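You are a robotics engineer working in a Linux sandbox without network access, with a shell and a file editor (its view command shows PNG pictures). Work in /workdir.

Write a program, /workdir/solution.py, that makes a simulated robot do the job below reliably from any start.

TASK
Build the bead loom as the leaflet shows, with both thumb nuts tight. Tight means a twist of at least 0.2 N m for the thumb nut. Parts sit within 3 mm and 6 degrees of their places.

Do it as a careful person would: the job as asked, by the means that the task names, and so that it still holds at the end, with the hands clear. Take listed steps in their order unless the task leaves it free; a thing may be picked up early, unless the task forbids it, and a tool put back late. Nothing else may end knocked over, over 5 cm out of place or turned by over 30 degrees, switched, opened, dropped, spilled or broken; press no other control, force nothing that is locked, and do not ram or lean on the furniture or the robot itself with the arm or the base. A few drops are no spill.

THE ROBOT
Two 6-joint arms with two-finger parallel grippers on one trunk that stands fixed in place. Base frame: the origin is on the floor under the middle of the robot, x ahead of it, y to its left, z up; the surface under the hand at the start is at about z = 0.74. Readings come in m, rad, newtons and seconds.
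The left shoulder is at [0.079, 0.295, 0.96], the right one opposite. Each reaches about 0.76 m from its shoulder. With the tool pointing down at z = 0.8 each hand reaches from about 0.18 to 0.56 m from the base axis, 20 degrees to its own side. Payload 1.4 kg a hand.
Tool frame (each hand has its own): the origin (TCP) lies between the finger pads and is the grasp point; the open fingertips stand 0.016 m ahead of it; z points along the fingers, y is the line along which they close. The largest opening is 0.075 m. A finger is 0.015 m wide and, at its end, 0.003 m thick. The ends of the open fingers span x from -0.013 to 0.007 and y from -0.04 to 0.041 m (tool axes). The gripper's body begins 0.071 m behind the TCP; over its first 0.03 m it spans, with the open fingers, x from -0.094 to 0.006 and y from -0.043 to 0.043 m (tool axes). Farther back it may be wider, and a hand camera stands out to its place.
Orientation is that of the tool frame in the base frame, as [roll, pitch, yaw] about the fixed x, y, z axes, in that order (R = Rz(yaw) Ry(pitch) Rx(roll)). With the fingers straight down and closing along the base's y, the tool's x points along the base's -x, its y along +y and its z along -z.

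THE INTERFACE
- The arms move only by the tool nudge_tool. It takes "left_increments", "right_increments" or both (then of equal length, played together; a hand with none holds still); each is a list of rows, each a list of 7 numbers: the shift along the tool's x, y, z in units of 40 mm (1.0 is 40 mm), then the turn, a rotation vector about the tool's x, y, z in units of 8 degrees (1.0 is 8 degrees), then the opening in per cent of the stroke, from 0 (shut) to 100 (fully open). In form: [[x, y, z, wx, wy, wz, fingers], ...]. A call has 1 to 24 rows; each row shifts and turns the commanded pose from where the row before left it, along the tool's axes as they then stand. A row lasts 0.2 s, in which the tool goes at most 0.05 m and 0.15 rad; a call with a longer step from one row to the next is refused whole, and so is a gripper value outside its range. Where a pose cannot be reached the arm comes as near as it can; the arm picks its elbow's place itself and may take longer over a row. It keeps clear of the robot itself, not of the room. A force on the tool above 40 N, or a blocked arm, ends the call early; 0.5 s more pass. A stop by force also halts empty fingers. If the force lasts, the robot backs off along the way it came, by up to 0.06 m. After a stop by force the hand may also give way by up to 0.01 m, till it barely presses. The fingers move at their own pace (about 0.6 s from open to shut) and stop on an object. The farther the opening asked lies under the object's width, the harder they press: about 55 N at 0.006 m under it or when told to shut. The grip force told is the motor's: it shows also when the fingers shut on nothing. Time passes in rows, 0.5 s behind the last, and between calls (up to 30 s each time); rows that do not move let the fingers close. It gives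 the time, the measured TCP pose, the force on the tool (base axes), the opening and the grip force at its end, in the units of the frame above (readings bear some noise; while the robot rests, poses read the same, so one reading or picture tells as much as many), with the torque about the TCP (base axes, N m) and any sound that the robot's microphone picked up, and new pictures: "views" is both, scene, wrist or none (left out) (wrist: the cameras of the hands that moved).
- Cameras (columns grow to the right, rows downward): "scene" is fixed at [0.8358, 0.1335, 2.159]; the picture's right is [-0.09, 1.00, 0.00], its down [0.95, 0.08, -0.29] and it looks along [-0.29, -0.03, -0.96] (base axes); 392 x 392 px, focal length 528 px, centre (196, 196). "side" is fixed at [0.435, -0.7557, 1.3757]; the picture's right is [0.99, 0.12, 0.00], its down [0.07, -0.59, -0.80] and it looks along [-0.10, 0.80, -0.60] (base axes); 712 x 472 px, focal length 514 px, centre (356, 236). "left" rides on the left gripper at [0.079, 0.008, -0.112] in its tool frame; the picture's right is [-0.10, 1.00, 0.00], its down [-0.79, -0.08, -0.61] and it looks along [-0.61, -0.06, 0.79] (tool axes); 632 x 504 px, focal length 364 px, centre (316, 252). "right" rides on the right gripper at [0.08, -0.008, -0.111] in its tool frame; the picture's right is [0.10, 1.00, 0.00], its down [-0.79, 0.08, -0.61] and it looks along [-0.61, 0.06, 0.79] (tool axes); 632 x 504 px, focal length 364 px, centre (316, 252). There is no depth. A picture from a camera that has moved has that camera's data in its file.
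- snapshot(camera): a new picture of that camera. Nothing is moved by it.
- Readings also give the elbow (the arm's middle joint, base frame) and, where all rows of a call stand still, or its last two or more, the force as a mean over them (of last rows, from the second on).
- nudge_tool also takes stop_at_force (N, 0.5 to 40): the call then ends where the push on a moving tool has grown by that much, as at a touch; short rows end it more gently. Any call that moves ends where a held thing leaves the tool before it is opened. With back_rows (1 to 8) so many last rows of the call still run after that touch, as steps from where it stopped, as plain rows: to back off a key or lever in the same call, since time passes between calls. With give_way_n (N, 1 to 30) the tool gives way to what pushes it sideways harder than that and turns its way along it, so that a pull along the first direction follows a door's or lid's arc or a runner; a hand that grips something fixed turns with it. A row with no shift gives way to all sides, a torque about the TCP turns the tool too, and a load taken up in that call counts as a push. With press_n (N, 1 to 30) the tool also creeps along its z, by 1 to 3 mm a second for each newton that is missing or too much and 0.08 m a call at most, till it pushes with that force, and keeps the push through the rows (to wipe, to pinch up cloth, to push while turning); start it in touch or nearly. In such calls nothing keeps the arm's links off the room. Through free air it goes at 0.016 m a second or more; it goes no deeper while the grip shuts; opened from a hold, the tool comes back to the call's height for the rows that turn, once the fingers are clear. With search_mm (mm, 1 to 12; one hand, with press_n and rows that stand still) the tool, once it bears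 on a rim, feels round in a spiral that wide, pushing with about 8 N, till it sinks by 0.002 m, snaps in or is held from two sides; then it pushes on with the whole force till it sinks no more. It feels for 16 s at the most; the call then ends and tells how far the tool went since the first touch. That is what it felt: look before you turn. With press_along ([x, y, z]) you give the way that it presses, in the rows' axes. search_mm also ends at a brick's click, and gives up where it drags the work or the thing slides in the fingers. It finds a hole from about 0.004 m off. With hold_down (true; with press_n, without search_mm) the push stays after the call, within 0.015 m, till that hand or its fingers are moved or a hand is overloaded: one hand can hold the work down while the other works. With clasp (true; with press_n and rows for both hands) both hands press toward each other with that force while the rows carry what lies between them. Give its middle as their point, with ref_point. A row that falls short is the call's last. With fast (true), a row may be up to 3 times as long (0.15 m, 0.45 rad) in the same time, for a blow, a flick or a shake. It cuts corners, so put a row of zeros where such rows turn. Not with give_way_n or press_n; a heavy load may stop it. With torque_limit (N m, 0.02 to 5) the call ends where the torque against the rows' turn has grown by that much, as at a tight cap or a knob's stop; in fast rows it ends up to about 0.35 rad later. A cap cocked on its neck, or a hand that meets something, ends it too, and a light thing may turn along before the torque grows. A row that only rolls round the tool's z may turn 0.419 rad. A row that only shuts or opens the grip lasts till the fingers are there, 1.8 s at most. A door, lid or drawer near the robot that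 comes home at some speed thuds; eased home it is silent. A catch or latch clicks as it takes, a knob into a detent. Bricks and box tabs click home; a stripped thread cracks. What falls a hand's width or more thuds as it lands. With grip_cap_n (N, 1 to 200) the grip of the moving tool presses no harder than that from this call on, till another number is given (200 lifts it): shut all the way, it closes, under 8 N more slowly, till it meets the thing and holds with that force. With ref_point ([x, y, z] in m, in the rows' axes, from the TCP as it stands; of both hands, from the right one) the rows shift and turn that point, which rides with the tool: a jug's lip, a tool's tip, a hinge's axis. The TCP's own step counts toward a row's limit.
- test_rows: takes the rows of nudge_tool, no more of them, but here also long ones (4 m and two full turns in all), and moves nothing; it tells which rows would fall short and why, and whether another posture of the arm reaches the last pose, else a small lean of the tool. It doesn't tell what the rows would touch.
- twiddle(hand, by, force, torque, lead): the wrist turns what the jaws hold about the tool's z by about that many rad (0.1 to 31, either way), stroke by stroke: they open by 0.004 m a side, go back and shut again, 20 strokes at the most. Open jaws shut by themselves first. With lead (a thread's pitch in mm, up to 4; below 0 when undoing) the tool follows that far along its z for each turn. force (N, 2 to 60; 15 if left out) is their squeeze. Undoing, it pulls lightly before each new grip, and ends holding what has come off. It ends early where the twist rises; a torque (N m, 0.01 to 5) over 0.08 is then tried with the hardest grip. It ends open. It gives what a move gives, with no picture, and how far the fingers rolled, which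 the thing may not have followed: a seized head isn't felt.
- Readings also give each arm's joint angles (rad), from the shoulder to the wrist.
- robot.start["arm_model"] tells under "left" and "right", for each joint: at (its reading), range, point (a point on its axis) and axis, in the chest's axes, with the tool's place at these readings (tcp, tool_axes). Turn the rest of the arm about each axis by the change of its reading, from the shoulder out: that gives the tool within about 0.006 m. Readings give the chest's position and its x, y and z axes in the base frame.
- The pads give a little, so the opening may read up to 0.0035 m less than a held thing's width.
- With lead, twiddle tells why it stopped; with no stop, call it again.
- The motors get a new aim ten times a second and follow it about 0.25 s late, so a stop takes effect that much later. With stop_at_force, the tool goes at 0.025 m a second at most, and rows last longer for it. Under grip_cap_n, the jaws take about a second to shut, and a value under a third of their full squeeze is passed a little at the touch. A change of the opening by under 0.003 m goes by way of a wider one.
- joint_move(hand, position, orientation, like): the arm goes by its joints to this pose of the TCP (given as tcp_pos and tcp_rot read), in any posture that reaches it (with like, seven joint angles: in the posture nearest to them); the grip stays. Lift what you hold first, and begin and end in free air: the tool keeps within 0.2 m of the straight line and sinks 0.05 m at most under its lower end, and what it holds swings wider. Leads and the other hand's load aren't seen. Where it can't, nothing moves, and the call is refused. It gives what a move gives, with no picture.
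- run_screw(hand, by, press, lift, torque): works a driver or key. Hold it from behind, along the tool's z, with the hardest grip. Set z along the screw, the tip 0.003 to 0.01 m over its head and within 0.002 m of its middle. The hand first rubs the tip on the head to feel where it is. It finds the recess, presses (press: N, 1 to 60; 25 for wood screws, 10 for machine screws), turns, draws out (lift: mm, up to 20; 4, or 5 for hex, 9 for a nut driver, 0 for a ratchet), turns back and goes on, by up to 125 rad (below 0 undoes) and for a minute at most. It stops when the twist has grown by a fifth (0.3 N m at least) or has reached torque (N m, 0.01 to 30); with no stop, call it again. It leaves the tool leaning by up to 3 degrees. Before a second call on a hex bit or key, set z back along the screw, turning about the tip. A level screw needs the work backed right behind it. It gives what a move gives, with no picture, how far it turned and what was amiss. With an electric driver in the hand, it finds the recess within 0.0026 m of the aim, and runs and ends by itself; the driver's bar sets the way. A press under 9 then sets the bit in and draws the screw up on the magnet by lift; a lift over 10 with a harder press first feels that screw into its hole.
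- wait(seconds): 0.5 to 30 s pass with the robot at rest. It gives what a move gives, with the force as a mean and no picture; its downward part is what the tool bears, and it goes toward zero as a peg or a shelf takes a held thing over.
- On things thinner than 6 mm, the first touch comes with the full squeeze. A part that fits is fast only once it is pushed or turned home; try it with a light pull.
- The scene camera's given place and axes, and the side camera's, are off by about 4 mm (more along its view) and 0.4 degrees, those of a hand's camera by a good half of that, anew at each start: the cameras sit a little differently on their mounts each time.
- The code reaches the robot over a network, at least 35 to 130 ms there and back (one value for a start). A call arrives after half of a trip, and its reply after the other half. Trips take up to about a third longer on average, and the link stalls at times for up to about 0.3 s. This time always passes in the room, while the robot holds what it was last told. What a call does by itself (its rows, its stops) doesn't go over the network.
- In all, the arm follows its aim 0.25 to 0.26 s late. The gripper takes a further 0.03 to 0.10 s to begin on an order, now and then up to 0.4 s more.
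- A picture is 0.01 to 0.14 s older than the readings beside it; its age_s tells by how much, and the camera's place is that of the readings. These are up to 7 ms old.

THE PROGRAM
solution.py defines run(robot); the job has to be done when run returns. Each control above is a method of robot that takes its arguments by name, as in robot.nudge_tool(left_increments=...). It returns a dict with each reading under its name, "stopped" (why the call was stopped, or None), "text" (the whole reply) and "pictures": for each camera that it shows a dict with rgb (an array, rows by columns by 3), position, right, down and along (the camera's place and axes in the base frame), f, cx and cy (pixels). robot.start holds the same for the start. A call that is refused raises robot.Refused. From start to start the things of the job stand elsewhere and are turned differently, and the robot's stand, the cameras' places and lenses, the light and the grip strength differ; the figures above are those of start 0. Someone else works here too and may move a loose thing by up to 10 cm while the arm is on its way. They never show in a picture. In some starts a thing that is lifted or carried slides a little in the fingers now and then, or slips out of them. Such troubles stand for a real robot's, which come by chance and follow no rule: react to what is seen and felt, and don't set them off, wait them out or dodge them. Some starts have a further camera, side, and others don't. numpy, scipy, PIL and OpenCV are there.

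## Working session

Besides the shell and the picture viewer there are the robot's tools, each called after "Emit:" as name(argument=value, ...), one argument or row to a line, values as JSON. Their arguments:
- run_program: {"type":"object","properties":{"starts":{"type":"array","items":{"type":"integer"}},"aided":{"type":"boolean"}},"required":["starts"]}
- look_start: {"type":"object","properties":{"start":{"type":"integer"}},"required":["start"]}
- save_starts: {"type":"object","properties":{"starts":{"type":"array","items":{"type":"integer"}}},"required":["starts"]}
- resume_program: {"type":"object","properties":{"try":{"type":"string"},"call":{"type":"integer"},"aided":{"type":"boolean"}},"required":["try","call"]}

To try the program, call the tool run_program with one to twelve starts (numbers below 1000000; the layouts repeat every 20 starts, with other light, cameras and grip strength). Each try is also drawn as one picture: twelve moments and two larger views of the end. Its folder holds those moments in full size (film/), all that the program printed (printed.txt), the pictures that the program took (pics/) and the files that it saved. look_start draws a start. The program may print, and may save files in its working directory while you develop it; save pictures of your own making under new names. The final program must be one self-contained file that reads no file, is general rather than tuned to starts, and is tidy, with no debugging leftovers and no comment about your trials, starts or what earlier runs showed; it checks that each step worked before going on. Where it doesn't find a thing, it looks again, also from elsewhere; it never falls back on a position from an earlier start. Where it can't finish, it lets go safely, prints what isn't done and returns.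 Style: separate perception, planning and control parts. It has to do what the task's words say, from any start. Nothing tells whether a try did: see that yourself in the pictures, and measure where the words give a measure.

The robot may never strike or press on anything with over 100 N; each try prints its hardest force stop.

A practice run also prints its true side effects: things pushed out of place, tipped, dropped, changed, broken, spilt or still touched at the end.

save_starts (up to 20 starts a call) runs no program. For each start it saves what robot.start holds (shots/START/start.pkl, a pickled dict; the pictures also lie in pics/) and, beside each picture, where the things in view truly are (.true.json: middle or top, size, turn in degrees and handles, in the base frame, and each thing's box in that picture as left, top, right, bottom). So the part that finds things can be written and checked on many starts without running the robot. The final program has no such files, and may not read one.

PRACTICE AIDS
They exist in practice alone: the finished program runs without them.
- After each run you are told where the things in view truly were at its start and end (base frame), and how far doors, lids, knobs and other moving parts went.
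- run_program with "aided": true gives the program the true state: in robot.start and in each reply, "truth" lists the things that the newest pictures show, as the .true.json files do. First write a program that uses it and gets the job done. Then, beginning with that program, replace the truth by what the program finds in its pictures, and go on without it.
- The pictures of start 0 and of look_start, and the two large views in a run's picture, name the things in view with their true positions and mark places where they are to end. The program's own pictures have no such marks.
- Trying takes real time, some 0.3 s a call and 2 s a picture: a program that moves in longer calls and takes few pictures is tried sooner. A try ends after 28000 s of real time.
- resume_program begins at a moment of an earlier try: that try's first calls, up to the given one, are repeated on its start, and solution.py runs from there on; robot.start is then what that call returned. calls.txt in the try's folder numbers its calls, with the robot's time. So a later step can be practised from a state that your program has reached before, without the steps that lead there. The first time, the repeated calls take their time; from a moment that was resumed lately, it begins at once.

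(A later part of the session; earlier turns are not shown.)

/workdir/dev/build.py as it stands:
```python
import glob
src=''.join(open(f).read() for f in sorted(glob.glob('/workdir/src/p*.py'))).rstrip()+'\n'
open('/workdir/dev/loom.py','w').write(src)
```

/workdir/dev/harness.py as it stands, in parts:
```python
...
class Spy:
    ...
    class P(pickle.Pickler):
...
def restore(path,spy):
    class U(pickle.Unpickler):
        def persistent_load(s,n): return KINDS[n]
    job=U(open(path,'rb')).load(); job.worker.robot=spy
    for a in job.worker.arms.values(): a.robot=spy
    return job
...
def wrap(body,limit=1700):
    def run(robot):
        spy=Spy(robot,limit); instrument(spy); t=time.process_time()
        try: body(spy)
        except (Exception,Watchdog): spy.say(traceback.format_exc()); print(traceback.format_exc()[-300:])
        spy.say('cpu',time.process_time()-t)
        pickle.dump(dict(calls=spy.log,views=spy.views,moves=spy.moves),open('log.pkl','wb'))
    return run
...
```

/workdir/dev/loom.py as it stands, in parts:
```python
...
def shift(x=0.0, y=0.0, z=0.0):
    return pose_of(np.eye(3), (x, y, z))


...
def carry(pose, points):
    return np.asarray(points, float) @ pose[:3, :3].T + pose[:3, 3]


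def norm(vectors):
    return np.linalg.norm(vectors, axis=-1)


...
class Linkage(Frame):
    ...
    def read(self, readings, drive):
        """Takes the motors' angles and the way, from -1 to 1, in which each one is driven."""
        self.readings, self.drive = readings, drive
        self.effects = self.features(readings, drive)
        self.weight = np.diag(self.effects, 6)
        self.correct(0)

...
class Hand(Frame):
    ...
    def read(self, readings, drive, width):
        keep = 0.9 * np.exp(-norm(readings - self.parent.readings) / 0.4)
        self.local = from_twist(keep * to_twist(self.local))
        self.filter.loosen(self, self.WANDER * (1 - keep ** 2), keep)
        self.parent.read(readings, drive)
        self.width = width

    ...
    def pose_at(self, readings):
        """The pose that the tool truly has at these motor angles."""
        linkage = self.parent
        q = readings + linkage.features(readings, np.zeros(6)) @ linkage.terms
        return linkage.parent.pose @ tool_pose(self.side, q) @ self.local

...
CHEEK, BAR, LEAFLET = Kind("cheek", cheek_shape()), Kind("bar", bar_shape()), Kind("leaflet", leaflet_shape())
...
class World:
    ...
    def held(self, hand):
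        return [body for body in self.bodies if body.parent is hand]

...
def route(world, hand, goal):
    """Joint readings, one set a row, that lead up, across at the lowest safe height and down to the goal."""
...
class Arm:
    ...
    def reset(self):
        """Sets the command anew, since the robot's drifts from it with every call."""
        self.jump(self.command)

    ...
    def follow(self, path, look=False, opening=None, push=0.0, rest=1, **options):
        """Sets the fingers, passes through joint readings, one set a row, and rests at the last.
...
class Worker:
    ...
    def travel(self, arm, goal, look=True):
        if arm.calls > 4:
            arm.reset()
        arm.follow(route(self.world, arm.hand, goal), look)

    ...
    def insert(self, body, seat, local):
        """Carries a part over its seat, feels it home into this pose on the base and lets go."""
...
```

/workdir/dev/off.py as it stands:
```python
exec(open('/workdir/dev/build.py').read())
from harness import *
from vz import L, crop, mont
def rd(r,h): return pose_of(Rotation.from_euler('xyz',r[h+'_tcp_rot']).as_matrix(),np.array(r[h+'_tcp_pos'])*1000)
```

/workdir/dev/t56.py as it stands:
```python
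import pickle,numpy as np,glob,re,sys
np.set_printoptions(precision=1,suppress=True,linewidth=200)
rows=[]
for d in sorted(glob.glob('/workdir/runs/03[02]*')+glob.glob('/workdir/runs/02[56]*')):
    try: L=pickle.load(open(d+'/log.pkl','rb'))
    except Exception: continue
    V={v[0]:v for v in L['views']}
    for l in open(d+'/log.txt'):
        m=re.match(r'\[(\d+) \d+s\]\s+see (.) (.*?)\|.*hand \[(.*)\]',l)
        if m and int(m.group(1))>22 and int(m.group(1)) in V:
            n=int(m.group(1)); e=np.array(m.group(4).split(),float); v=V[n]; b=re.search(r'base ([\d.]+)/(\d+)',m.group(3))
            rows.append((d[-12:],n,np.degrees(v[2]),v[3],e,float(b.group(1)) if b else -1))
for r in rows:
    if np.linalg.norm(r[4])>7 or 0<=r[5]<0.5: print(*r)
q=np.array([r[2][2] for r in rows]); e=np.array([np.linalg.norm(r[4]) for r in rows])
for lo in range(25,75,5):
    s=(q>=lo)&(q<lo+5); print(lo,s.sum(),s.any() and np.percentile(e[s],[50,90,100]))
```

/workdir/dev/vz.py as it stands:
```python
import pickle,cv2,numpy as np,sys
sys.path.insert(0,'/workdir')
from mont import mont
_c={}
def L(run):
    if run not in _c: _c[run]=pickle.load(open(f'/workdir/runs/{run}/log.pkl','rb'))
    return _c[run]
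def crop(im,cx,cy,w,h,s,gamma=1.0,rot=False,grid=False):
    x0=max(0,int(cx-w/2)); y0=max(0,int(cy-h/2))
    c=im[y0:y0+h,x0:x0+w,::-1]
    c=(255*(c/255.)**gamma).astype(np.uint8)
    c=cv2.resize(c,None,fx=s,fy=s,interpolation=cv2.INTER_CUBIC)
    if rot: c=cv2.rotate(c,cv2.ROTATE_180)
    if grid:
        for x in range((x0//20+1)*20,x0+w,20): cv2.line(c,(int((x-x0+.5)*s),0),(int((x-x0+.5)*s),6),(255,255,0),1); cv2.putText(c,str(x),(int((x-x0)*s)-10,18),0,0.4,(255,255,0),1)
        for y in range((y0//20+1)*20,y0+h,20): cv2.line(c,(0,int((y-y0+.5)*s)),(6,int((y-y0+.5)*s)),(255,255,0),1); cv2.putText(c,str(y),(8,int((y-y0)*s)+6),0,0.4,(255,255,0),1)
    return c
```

```bash
cd /workdir/dev && cat >> t56.py <<'E'
q1=np.array([r[2][1] for r in rows]); sc=np.array([r[5] for r in rows]); dr=np.array([r[3] for r in rows])
for lo in range(50,85,4):
    s=(q1>=lo)&(q1<lo+4)&(sc>0); print('q1',lo,s.sum(),s.any() and np.percentile(sc[s],[0,10,50])*100)
for r in rows:
    if r[2][1]>57 and r[2][2]<52 and r[5]>0 and r[3][2]<-.7 and r[3][1]>0.3: print(*r)
E
python t56.py | tail -40; sed -n '/^def link_poses/,/^def joint_twists/p' ../src/p0_geometry.py; grep -n "FOREARM\|JOINT_" ../src/p0_geometry.py
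```

```text
032_start139 209 [ 31.9  64.   40.9  70.  110.   79.9] [ 0.3  1.  -0.9  0.9  1.   1. ] [ 0.  -0.4  0.2] 0.89
032_start139 267 [ 16.4  63.7  44.3  55.4  65.3 -54.6] [-1.  1. -1.  1. -1. -1.] [-0.2 -0.  -0.2] 0.88
032_start139 270 [ 16.2  63.8  43.6  56.   65.4 -54.9] [-1.   1.  -1.   0.8 -1.  -0.9] [-2.7 -3.3  1.1] 0.87
032_start139 273 [ 16.3  63.4  44.7  55.2  65.6 -54.6] [-1.  1. -1.  1. -1. -1.] [-1.9 -2.9  1.1] 0.86
032_start139 276 [ 16.3  62.9  45.5  54.5  65.5 -54.5] [-1.  1. -1.  1. -1. -1.] [-1.5 -2.5  0.8] 0.86
032_start139 279 [ 16.2  63.5  44.4  55.4  65.5 -54.6] [-1.  1. -1.  1. -1. -1.] [-1.4 -2.3  0.7] 0.87
032_start139 282 [ 16.1  63.6  44.1  55.5  65.4 -54.6] [-1.   1.  -1.   1.  -1.  -0.9] [-1.8 -2.9  1.2] 0.9
032_start139 286 [ 16.1  63.   45.5  54.7  65.4 -54.5] [-1.   1.  -1.   1.  -1.  -0.9] [-1.9 -2.4  1. ] 0.85
032_start139 289 [ 16.1  63.4  44.4  55.2  65.4 -54.5] [-1.   1.  -1.   1.  -1.  -0.8] [-1.2 -1.7  1. ] 0.9
032_start139 292 [ 16.1  63.3  44.8  55.3  65.4 -54.5] [-1.   1.  -1.   1.  -1.  -0.8] [-2.  -2.8  1.2] 0.9
032_start139 295 [ 16.1  63.   45.3  54.8  65.5 -54.2] [-1.  1. -1.  1. -1. -1.] [-1.8 -2.6  1.3] 0.88
032_start139 298 [ 16.   63.3  45.1  55.1  65.4 -54.2] [-1.  1. -1.  1. -1. -1.] [-2.7 -3.1  1.3] 0.87
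032_start139 301 [ 16.1  62.8  45.6  54.8  65.4 -54.3] [-1.   1.  -1.   1.  -1.  -0.9] [-2.3 -3.   1.3] 0.89
032_start139 305 [ 16.1  63.1  44.9  55.4  65.6 -54.1] [-1.   1.  -1.   0.9 -1.  -1. ] [-2.2 -2.9  1.2] 0.87
032_start139 308 [ 16.1  62.8  46.   54.6  65.5 -54.2] [-1.   1.  -1.   1.  -1.  -0.8] [-2.  -2.7  1. ] 0.87
032_start139 311 [ 16.1  63.2  44.9  55.4  65.7 -53.9] [-1.   1.  -0.8  0.7 -1.  -1. ] [-1.8 -2.6  1. ] 0.88
032_start139 314 [ 16.   62.8  45.4  55.1  65.5 -54. ] [-1.  1. -1.  1. -1. -1.] [-1.6 -2.1  1.1] 0.88
032_start139 317 [ 16.   62.7  45.7  54.9  65.5 -54. ] [-1.  1. -1.  1. -1. -1.] [-1.8 -2.   1.2] 0.89
032_start139 320 [ 16.   62.7  45.7  55.   65.6 -53.8] [-1.  1. -1.  1. -1. -1.] [-1.7 -1.8  0.9] 0.88
032_start139 327 [ 16.1  62.7  45.9  54.8  65.6 -53.7] [-1.  1. -1.  1. -1. -1.] [-1.3 -1.5  0.5] 0.86
032_start139 333 [ 15.9  62.9  45.3  55.1  65.5 -53.7] [-1.  1. -1.  1. -1. -1.] [-1.5 -1.6  0.8] 0.86
032_start139 336 [ 15.9  62.4  46.3  54.4  65.4 -53.8] [-1.   1.  -1.   1.  -1.  -0.9] [-1.9 -2.   1.1] 0.87
032_start139 339 [ 15.9  62.5  46.4  54.9  65.7 -53.8] [-1.   1.  -1.   1.  -1.  -0.9] [-1.8 -1.9  0.9] 0.88
032_start139 343 [ 16.   62.9  45.5  55.1  65.5 -53.6] [-1.   1.  -1.   0.9 -1.  -1. ] [-1.8 -2.   1. ] 0.89
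032_start139 346 [ 15.9  62.1  47.1  54.1  65.5 -53.9] [-1.   1.  -1.   1.  -1.  -0.8] [-1.5 -1.6  0.8] 0.86
032_start139 349 [ 15.9  62.6  46.   54.9  65.5 -53.8] [-0.9  1.  -1.   1.  -1.  -0.9] [-1.8 -1.7  0.8] 0.87
032_start139 352 [ 15.9  62.5  46.1  54.9  65.7 -53.6] [-1.  1. -1.  1. -1. -1.] [-1.3 -1.3  0.8] 0.89
032_start139 355 [ 15.9  62.1  46.7  54.4  65.6 -53.6] [-1.  1. -1.  1. -1. -1.] [-1.5 -1.3  0.7] 0.87
032_start139 358 [ 15.9  62.   47.   54.4  65.6 -53.6] [-0.9  1.  -1.   1.  -1.  -1. ] [-1.4 -0.9  0.6] 0.87
032_start139 362 [ 15.8  62.8  45.6  54.8  65.6 -53.7] [-0.9  1.  -1.   1.  -1.  -0.8] [-2.  -1.5  1.1] 0.89
032_start139 365 [ 15.9  62.4  46.6  54.4  65.6 -53.3] [-1.  1. -1.  1. -1. -1.] [-2.  -1.4  1. ] 0.88
032_start139 368 [ 16.   62.8  45.5  54.9  65.5 -53.3] [-1.   1.  -0.9  1.  -1.  -1. ] [-1.9 -1.7  1.1] 0.89
032_start139 371 [ 15.7  62.6  45.9  54.6  65.4 -53.6] [-0.7  1.  -1.   1.  -0.9 -0.9] [-2.  -1.1  1.2] 0.89
032_start139 374 [ 15.9  62.4  46.6  54.5  65.5 -53.7] [-1.   1.  -1.   1.  -1.  -0.7] [-1.7 -1.4  0.9] 0.9
032_start139 377 [ 15.8  62.4  46.4  54.5  65.6 -53.3] [-0.7  1.  -1.   1.  -1.  -1. ] [-3.3 -2.2  1.6] 0.85
032_start139 381 [ 15.7  62.1  46.9  54.2  65.5 -53.4] [-0.8  1.  -1.   1.  -1.  -1. ] [-3.  -2.3  1.6] 0.86
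032_start139 384 [ 15.9  62.5  46.1  54.9  65.7 -53.5] [-1.   1.  -1.   0.9 -1.  -1. ] [-2.5 -2.3  1.5] 0.88
032_start139 387 [ 15.8  62.5  46.1  54.8  65.6 -53.3] [-0.8  1.  -1.   1.  -1.  -1. ] [-2.7 -1.8  1.7] 0.86
032_start139 390 [ 15.8  62.5  46.1  54.8  65.5 -53.6] [-0.9  1.  -1.   1.  -1.  -0.7] [-2.5 -1.6  1.4] 0.88
032_start139 401 [ 15.8  62.1  46.9  54.3  65.6 -53.2] [-1.  1. -1.  1. -1. -1.] [-2.3 -1.2  1.3] 0.88
def link_poses(side, q):
    """The frames of the six links and of the tool."""
    steps = [shift(*shoulder(side)) @ turn(Z, -side * q[0]),
             shift(20) @ turn(Y, q[1]),
             shift(z=UPPER_ARM) @ turn(Y, q[2] - np.pi / 2),
             shift(FOREARM[0], 0, FOREARM[1]) @ turn(Y, q[3] - np.pi / 2),
             shift(z=-WRIST) @ turn(X, side * (q[4] - np.pi / 2)),
             turn(Z, side * q[5]),
             DOWN @ shift(*FLANGE)]
    return list(itertools.accumulate(steps, np.matmul))


def tool_pose(side, q):
    return link_poses(side, q)[-1]


def joint_twists(side, links):
28:JOINT_LOW = np.array([-2.583, -1.535, 0.035, -1.535, 0.035, -2.059])
29:JOINT_HIGH = np.array([3.019, 2.059, 3.054, 1.535, 3.106, 2.059])
30:UPPER_ARM, FOREARM, WRIST, FLANGE = 264.0, (245.0, 60.0), 74.0, np.array([44.0, 0, 166.3])
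116:             shift(FOREARM[0], 0, FOREARM[1]) @ turn(Y, q[3] - np.pi / 2),
146:    forearm = np.hypot(*FOREARM)
150:    elbow = bend + np.arctan2(FOREARM[1], FOREARM[0])
```

```bash
cd /workdir/dev && cat > t57.py <<'E'
from off import *
run='032_start128'; lg=L(run); job=restore(f'/workdir/runs/{run}/ck_144.pkl',None); w=job.world; hand=w.hands['right']; bar=w.held(hand)[0]
for n,name,k,r in lg['calls']:
    if 138<=n<=162:
        q=np.delete(r['right_joint angles'],2); P=hand.pose_at(q)@bar.local; c=carry(P,BAR.middle)+(3.2,7,-.5)
        t=[t for t in r.get('truth') or [] if 'bar' in t['name'] and norm(np.array(t['centre'])*1000-c)<60]
        print(n,name,'q',np.degrees(r['right_joint angles']),'tilt %.1f'%np.degrees(np.arccos(P[2,2])),[(np.array(x['centre'])*1000-c,x['tilt'],x['yaw']) for x in t],r['right_elbow'])
for n,h,fn,q0,c0,cm,q,wd in lg['moves']:
    if n in(142,151): print(np.degrees(cm[-9:]))
E
python t57.py
```

```text
138 nudge_tool q [ -7.2  27.    0.  127.9   9.   86.1 -15.9] tilt 0.6 [(array([0.8, 1.6, 0.7]), 0, 95.0)] [0.1998, -0.3165, 1.1943]
139 nudge_tool q [ -7.2  23.1   0.  126.6  14.2  86.1 -15.9] tilt 0.6 [(array([0.4, 1.6, 1. ]), 0, 95.0)] [0.1821, -0.3131, 1.2017]
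140 joint_move q [ -7.2  23.1   0.  126.6  14.3  86.1 -15.9] tilt 0.7 [(array([0.9, 1.5, 1.1]), 0, 95.0)] [0.183, -0.3165, 1.2017]
141 nudge_tool q [30.4 62.1  0.  29.2 74.  99.5 23.8] tilt 0.4 [(array([ 4.9,  2.6, 11.1]), 2, 91.0)] [0.2774, -0.17, 1.0818]
142 nudge_tool q [30.8 61.1  0.  45.  60.5 99.7 24.4] tilt 1.5 [(array([-9.9, -7.5, -9.8]), 3, 91.0)] [0.2762, -0.1723, 1.0878]
143 nudge_tool q [30.8 61.1  0.  44.8 60.5 99.7 24.4] tilt 1.3 [(array([ 0.4, -0.9,  1.3]), 1, 91.0)] [0.2762, -0.1723, 1.0878]
144 nudge_tool q [30.7 63.8  0.  31.9 71.7 99.7 24.4] tilt 2.3 [(array([-2.2, -1.5,  0.8]), 2, 91.0)] [0.2812, -0.1696, 1.0763]
145 nudge_tool q [-44.7   2.5   0.   96.2  77.8  90.4  -4. ] tilt 13.1 [(array([ 3.3, -0.3, -0.8]), 13, 45.0)] [0.0833, -0.3216, 1.2249]
146 nudge_tool q [-44.8   2.4   0.   96.3  77.8  90.3  -4.1] tilt 13.1 [(array([ 2.9,  0.5, -1.8]), 13, 45.0)] [0.0833, -0.3216, 1.2249]
147 nudge_tool q [-44.8   2.4   0.   96.3  77.8  90.3  -4.1] tilt 13.1 [(array([ 2.9,  0.5, -1.8]), 13, 45.0)] [0.0833, -0.3216, 1.2249]
148 nudge_tool q [-44.8   2.4   0.   96.4  77.8  90.3  -4.1] tilt 13.2 [(array([ 3.1,  0.3, -1.6]), 13, 45.0)] [0.0833, -0.3216, 1.2249]
149 nudge_tool q [-44.8   2.4   0.   96.4  77.8  90.3  -4.1] tilt 13.2 [(array([ 3.1,  0.3, -1.6]), 13, 45.0)] [0.0833, -0.3216, 1.2249]
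150 nudge_tool q [30.9 62.4  0.  28.4 73.9 99.5 24.5] tilt 0.5 [(array([ 0.5, -0.3,  4.6]), 2, 91.0)] [0.2789, -0.1676, 1.0809]
151 nudge_tool q [30.8 60.6  0.  47.2 58.6 99.5 24.6] tilt 1.4 [(array([-13.8,  -6.6, -11.9]), 3, 91.0)] [0.2735, -0.1745, 1.0897]
152 nudge_tool q [30.9 60.5  0.  47.7 58.1 99.5 24.6] tilt 1.3 [(array([-0.6,  0.9,  2.3]), 1, 91.0)] [0.2732, -0.1698, 1.0927]
153 nudge_tool q [30.9 61.4  0.  36.5 68.9 99.5 24.6] tilt 1.8 [(array([-0.9,  0.1,  2. ]), 1, 91.0)] [0.2775, -0.1707, 1.0849]
154 joint_move q [30.9 61.4  0.  36.5 69.1 99.5 24.6] tilt 1.9 [(array([-1.3, -0.5,  2.1]), 1, 91.0)] [0.2775, -0.1707, 1.0849]
155 nudge_tool q [-44.8   2.6   0.   96.1  77.9  90.3  -4. ] tilt 13.2 [(array([ 3.5, -0.2, -2.1]), 13, 45.0)] [0.0815, -0.3198, 1.2223]
156 nudge_tool q [-45.    2.5   0.   96.2  77.9  90.3  -4.3] tilt 13.3 [(array([ 3.6,  0.1, -0.8]), 13, 45.0)] [0.0833, -0.3205, 1.2244]
157 nudge_tool q [-45.    2.5   0.   96.3  77.9  90.3  -4.3] tilt 13.4 [(array([ 2.9, -0.2, -1.4]), 13, 45.0)] [0.0833, -0.3205, 1.2244]
158 nudge_tool q [-45.    2.4   0.   96.3  77.9  90.2  -4.3] tilt 13.3 [(array([ 2.7,  0.5, -1.9]), 13, 45.0)] [0.0833, -0.3205, 1.2244]
159 nudge_tool q [-45.    2.4   0.   96.4  77.9  90.2  -4.3] tilt 13.3 [(array([ 2.8,  0.3, -1.6]), 13, 45.0)] [0.0833, -0.3205, 1.2244]
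160 nudge_tool q [ 26.2  27.5   0.  118.7  17.5  88.5  -7.3] tilt 0.7 [(array([ 0.2, -1.2,  1.5]), 0, 119.0)] [0.1855, -0.2372, 1.1929]
161 nudge_tool q [ 26.4  31.8   0.  119.3  12.3  88.6  -7.3] tilt 0.4 [(array([ 0.8, -1.7,  1.4]), 0, 120.0)] [0.204, -0.2288, 1.183]
162 nudge_tool q [ 26.3  31.8   0.  119.3  12.3  88.6  -7.3] tilt 0.4 [(array([ 0.4, -1. ,  1.4]), 0, 120.0)] [0.204, -0.2288, 1.183]
[[ 27.7  58.5  36.8  70.9  99.1  21.5]
 [ 29.   60.3  33.8  72.1  99.6  22.9]
 [ 30.   61.6  31.6  73.   99.9  24. ]
 [ 30.7  62.6  30.   73.6 100.2  24.8]
 [ 31.3  63.5  28.6  74.2 100.4  25.4]
 [ 30.9  64.   33.6  68.8  99.7  24.6]
 [ 30.9  60.8  39.8  63.6  99.7  24.6]
 [ 30.9  61.9  44.2  59.2  99.7  24.6]
 [ 30.9  61.9  44.2  59.2  99.7  24.6]]
[[ 22.6  56.4  36.1  72.9  99.3  22.1]
 [ 25.8  59.   33.3  72.7  99.7  23.3]
 [ 28.2  60.8  31.2  72.6 100.   24.2]
 [ 29.9  62.2  29.7  72.4 100.2  24.8]
 [ 31.2  63.3  28.5  72.4 100.3  25.3]
 [ 30.8  60.7  36.1  67.3  99.7  24.5]
 [ 30.8  60.   41.8  62.2  99.7  24.5]
 [ 30.8  62.   46.   57.9  99.7  24.6]
 [ 30.8  62.   46.   57.9  99.7  24.6]]
```

```bash
cd /workdir && cat > solution.py <<'E'
import sys; sys.path.insert(0,'/workdir/dev')
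from harness import *
def body(spy):
    job=restore('/workdir/runs/032_start128/ck_144.pkl',spy); w=job.world; hand=w.hands['right']; bar=w.held(hand)[0]; arm=job.worker.arms[hand]
    arm.read(spy.start); arm.reset()
    lg=pickle.load(open('/workdir/runs/032_start128/log.pkl','rb'))
    goal=[v for v in lg['views'] if v[0]==151][0][4]
    def err(r):
        q=np.delete(r['right_joint angles'],2); P=hand.pose_at(q)@bar.local; c=carry(P,BAR.middle)+(3.2,7,-.5)
        return [np.array(t['centre'])*1000-c for t in r.get('truth') or [] if 'bar' in t['name'] and norm(np.array(t['centre'])*1000-c)<60],np.round(np.degrees(q[1:4]),1),r['clock']
    for rest,look in((1,True),(1,False),(2,True),(3,True),(5,True)):
        job.worker.travel(arm,shift(-120,-120,40)@goal,look=False); arm.reset()
        arm.follow(route(w,hand,goal),look,rest=rest); print(rest,look,err(arm.reply),[p['age_s'] for p in arm.reply['pictures'].values() if 'age_s' in p])
        print('    ',err(spy.snapshot(camera='right'))); print('    ',err(spy.snapshot(camera='right')));print('    ',err(spy.wait(seconds=0.5)))
run=wrap(body,3200)
E
```

```text
(no output)
```

Emit:
resume_program(
  try="032_start128",
  call=144,
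  aided=true,
)

```text
start 128: the program ran to its end; ended at 351 s after 5 calls; force stops 0; side effects: loom bar1 is still touched; picture: runs/033_start128/film.png
truly, at the start (base frame, m): loom base middle [0.522, 0.033, 0.766], turned -89.0 degrees; loom cheek middle [0.422, 0.355, 0.785], turned -10.0 degrees; loom cheek middle [0.414, 0.308, 0.785], turned -10.0 degrees; warp roller middle [0.602, 0.322, 0.76], turned -122.0 degrees; spring reed middle [0.577, 0.281, 0.76], turned -122.0 degrees; clamp bar middle [0.342, 0.223, 0.745], turned -168.0 degrees; teal thread spool middle [0.542, -0.39, 0.758], turned 79.0 degrees; loom cheek middle [0.401, -0.215, 0.785], turned 25.0 degrees; loom cheek middle [0.421, -0.258, 0.785], turned 25.0 degrees; warp roller middle [0.605, -0.227, 0.76], turned -103.0 degrees; spring reed middle [0.594, -0.274, 0.76], turned -103.0 degrees; clamp bar middle [0.389, -0.342, 0.745], turned 95.0 degrees; red thread spool middle [0.539, 0.416, 0.758], turned 125.0 degrees; thumb nut middle [0.415, 0.207, 0.747], turned 99.0 degrees; thumb nut middle [0.395, 0.124, 0.747], turned -121.0 degrees; cheek stand middle [0.427, 0.33, 0.748], turned -10.0 degrees
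truly, at the end (base frame, m): loom base middle [0.522, 0.033, 0.766], turned -89.0 degrees; loom cheek middle [0.476, 0.149, 0.787], turned 90.0 degrees; loom cheek middle [0.568, -0.082, 0.787], turned -89.0 degrees; warp roller middle [0.602, 0.322, 0.76], turned -122.0 degrees; spring reed middle [0.577, 0.281, 0.76], turned -122.0 degrees; clamp bar middle [0.521, 0.115, 0.775], turned -89.0 degrees; teal thread spool middle [0.542, -0.39, 0.758], turned 79.0 degrees; loom cheek middle [0.566, 0.15, 0.787], turned 91.0 degrees; loom cheek middle [0.478, -0.084, 0.787], turned -89.0 degrees; warp roller middle [0.605, -0.227, 0.76], turned -103.0 degrees; spring reed middle [0.594, -0.274, 0.76], turned -103.0 degrees; clamp bar middle [0.516, -0.036, 0.812], turned 90.0 degrees; red thread spool middle [0.539, 0.416, 0.758], turned 125.0 degrees; thumb nut middle [0.415, 0.207, 0.747], turned 99.0 degrees; thumb nut middle [0.395, 0.124, 0.747], turned -121.0 degrees; cheek stand middle [0.419, -0.233, 0.748], turned 25.0 degrees
1 True ([array([ 1.1, -1.1,  2.4])], array([62.5, 44. , 61. ]), 351.1) [0.094]
    ',err(spy.wait(seconds=0.5)))
                 ~~~^^^^^^^^^^^^^^^^^^^^^^^^^^^^^^
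  File "solution.py", line 9, in err
    q=np.delete(r['right_joint angles'],2); P=hand.pose_at(q)@bar.local; c=carry(P,BAR.middle)+(3.2,7,-.5)
                ~^^^^^^^^^^^^^^^^^^^^^^
KeyError: 'right_joint angles'
```

```bash
cd /workdir && python dev/build.py && cp dev/stub.py solution.py && wc -l src/*.py && cat dev/stub.py && cat dev/final.py
```

```text
   154 src/p0_geometry.py
   236 src/p1_shapes.py
   137 src/p2_estimate.py
   160 src/p3_view.py
   217 src/p4_world.py
   212 src/p5_find.py
   410 src/p6_plan.py
   139 src/p7_arm.py
   545 src/p8_job.py
  2210 total
import sys; sys.path.insert(0,'/workdir/dev')
from harness import *
def body(spy):
    plan=json.load(open('/workdir/dev/inject.json')).get(str(start_number()),[])
    inject(spy,{(k,n):f for k,n,f in plan}); loom.run(spy)
run=wrap(body,3200)
import re,subprocess,sys
subprocess.run([sys.executable,'/workdir/dev/build.py'])
s=open('/workdir/dev/loom.py').read()
s=s.replace("    def note(self, *words):\n        pass\n\n","")
s=''.join(l for l in s.splitlines(True) if '.note(' not in l and '# NOTE' not in l)
compile(s,'solution.py','exec')
open('/workdir/solution.py','w').write(s)
print(len(s.splitlines()),'lines; longest',max(map(len,s.splitlines())))
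```

```bash
cd /workdir && cat src/p7*.py
```

```text
# ==================================================================================================
# Control: one soft arm
# ==================================================================================================

class Trouble(Exception):
    """A step did not work as planned."""


class Arm:
    """Moves an arm along joint paths, with its command ahead of each joint by that joint's friction."""

    FRICTION = np.array([7, 18, 14, 14, 13, 13]) / 1000
    LEAD = np.array([6.7, 7, 11.5, 11.5, 11, 10.6]) / 1000
    BEARING, LIFTING = np.array([[0, 1.35, 0, 0, 0, 0], [0, 1, 1.7, 7, 12, 0]]) / 1000  # more lead for each N m
    RUN_UP = np.array([12, 12, 12, 15, 15, 15]) / 1000
    STIFFNESS = np.array([80, 80, 80, 10, 10, 10]) * 1000

    def __init__(self, robot, hand):
        self.robot, self.hand, self.name = robot, hand, hand.name
        self.trims = {way: np.zeros(6) for way in (1, -1)}
        self.opening, self.calls = FULL_OPENING, 0
        self.read(robot.start)

    def read(self, reply, command=None):
        """Takes in the robot's reply to a command. Where that is not known, the readings stand in for it."""
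        rotation = Rotation.from_euler("xyz", reply[self.name + "_tcp_rot"]).as_matrix()
        tool = pose_of(rotation, np.array(reply[self.name + "_tcp_pos"]) * 1000)
        self.reply, self.readings = reply, joint_angles(self.hand.side, tool)
        self.command = self.readings if command is None else command
        self.drive = np.clip((self.command - self.readings) / self.FRICTION, -1, 1)
        self.hand.read(self.readings, self.drive, 1000 * reply[self.name + "_width"])

    def twist(self):
        """The torque about the vertical that the motors feel against a clockwise turn, in N m."""
        return self.reply[self.name + "_wrist_torque"][2]

    def leads(self, way):
        """How far the command runs ahead of each joint that moves this way. Lifting a weight takes more."""
        weight = self.hand.parent.weight
        return way * (self.LEAD + np.abs(weight) * (self.BEARING + self.LIFTING * (way * weight < 0))) + self.trims[way]

    def jump(self, q):
        """A move by the robot's own planner, if it agrees, after which the command is known exactly."""
        pose = tool_pose(self.hand.side, q)
        with suppress(self.robot.Refused):
            reply = self.robot.joint_move(hand=self.name, position=(pose[:3, 3] / 1000).tolist(),
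                                          orientation=Rotation.from_matrix(pose[:3, :3]).as_euler("xyz").tolist(),
                                          like=np.insert(q, 2, 0).tolist())
            self.calls = 0
            self.read(reply, q)

    def reset(self):
        """Sets the command anew, since the robot's drifts from it with every call."""
        self.jump(self.command)

    def rows(self, commands, stride):
        rows, pose = [], tool_pose(self.hand.side, self.command)
        for command in commands:
            goal = tool_pose(self.hand.side, command)
            twist = to_twist(inverse(pose) @ goal)
            for step in between(pose, goal, 1 + int(max(norm(twist[:3]) / 48, norm(twist[3:]) / 0.145) / stride)):
                twist, pose = to_twist(inverse(pose) @ step), step
                rows.append([*twist[:3] / 40, *twist[3:] / (8 * DEG), 100 * self.opening / FULL_OPENING])
        return np.array(rows).tolist()

    def play(self, commands, look=False, **options):
        """Sends joint commands, one set a row. If the robot halts, the command is set anew where it stands."""
        if not np.isfinite(commands).all():
            raise Trouble(f"the {self.name} arm is too short")
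        rows = self.rows(commands, 3 if options.get("fast") else 1)
        for start in range(0, len(rows), 24):
            options[self.name + "_increments"] = rows[start:start + 24]
            try:
                reply = self.robot.nudge_tool(views="wrist" if look and start + 24 >= len(rows) else "none", **options)
            except self.robot.Refused as refusal:
                reply = self.robot.wait(seconds=0.5) | {"stopped": str(refusal)}
            if reply["stopped"] or "out of reach" in reply["text"]:
                self.read(reply)
                self.reset()
                raise Trouble(reply["stopped"] or f"the {self.name} arm fell short")
        self.calls += 1
        self.read(reply, commands[-1])

    def follow(self, path, look=False, opening=None, push=0.0, rest=1, **options):
        """Sets the fingers, passes through joint readings, one set a row, and rests at the last.

        All the way the joints bear down on what the tool touches with push newtons.
        """
        pause = [] if opening is None else [self.command]
        self.opening = self.opening if opening is None else opening
        links = self.hand.parent.links
        load = -push * np.r_[Z, np.cross(links[-1][:3, 3], Z)] @ joint_twists(self.hand.side, links) / self.STIFFNESS
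        steps = np.diff([self.readings, *path], axis=0)
        way = np.where(np.abs(steps) > 0.0008, np.sign(steps), np.clip(load / 0.004, -1, 1))
        commands = path + load + (self.leads(1) * (1 + way) + self.leads(-1) * (1 - way)) / 2
        self.play([*pause, *commands, *[commands[-1]] * rest], look, **options)

    def through(self, poses):
        return np.array([self.hand.readings_at(pose, self.drive) for pose in poses])

    def glide(self, goal, pace=5.0, look=False, push=0.0):
        """Moves the tool straight to the goal, by pace millimetres a row."""
        count = 1 + int(separation(self.hand.pose, goal, 50) / pace)
        self.follow(self.through(between(self.hand.pose, goal, count)), look, push=push)

    def withdraw(self, distance, look=False):
        """Draws the fingers straight up and off, or as far as the arm can stretch."""
        goal = shift(*upward(self.hand.pose) * distance) @ self.hand.pose
        self.glide(within_reach(self.hand, goal), 8, look)

    def settle(self, goal, start):
        """Comes to the goal by way of the start, with every joint in steady motion, and looks."""
        first = self.hand.readings_at(within_reach(self.hand, start))
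        way = np.where(self.hand.readings_at(goal) > first, 1, -1)
        last = self.hand.readings_at(goal, way)
        if not np.isfinite(last).all():
            raise Trouble(f"the {self.name} arm is too short")
        first = last - way * np.maximum(way * (last - first), self.RUN_UP)
        back = np.linspace(self.readings, first, 3 + int(np.abs(first - self.readings).max() / 0.03))[1:]
        self.follow(np.vstack([back, np.linspace(first, last, 4)[1:]]), look=True)
        for sign, trims in self.trims.items():
            trims[:] = np.clip(trims + 0.5 * (way == sign) * np.clip(last - self.readings, -0.01, 0.01), -0.013, 0.013)

    def wiggle(self, centre, radius, heading, push):
        """Bears down and rubs to and fro through the centre, so that a part on a rim finds its hole."""
        rows = np.arange(1, 25)
        angles, offsets = (heading + 60 * ((rows - 1) // 8)) * DEG, radius * np.sin(rows * np.pi / 4)
        poses = [shift(offset * np.cos(angle), offset * np.sin(angle)) @ centre for offset, angle in zip(offsets, angles)]
        self.follow(np.array([self.hand.readings_at(pose) for pose in poses[:-2] + [centre]]), look=True, push=push)

    def relax(self):
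        """Takes all load off the joints."""
        self.follow(np.array([self.readings]))

    def set_opening(self, opening, look=False, **options):
        self.opening = float(np.clip(opening, 0, FULL_OPENING))
        self.play([self.command] * 2, look, **options)
```

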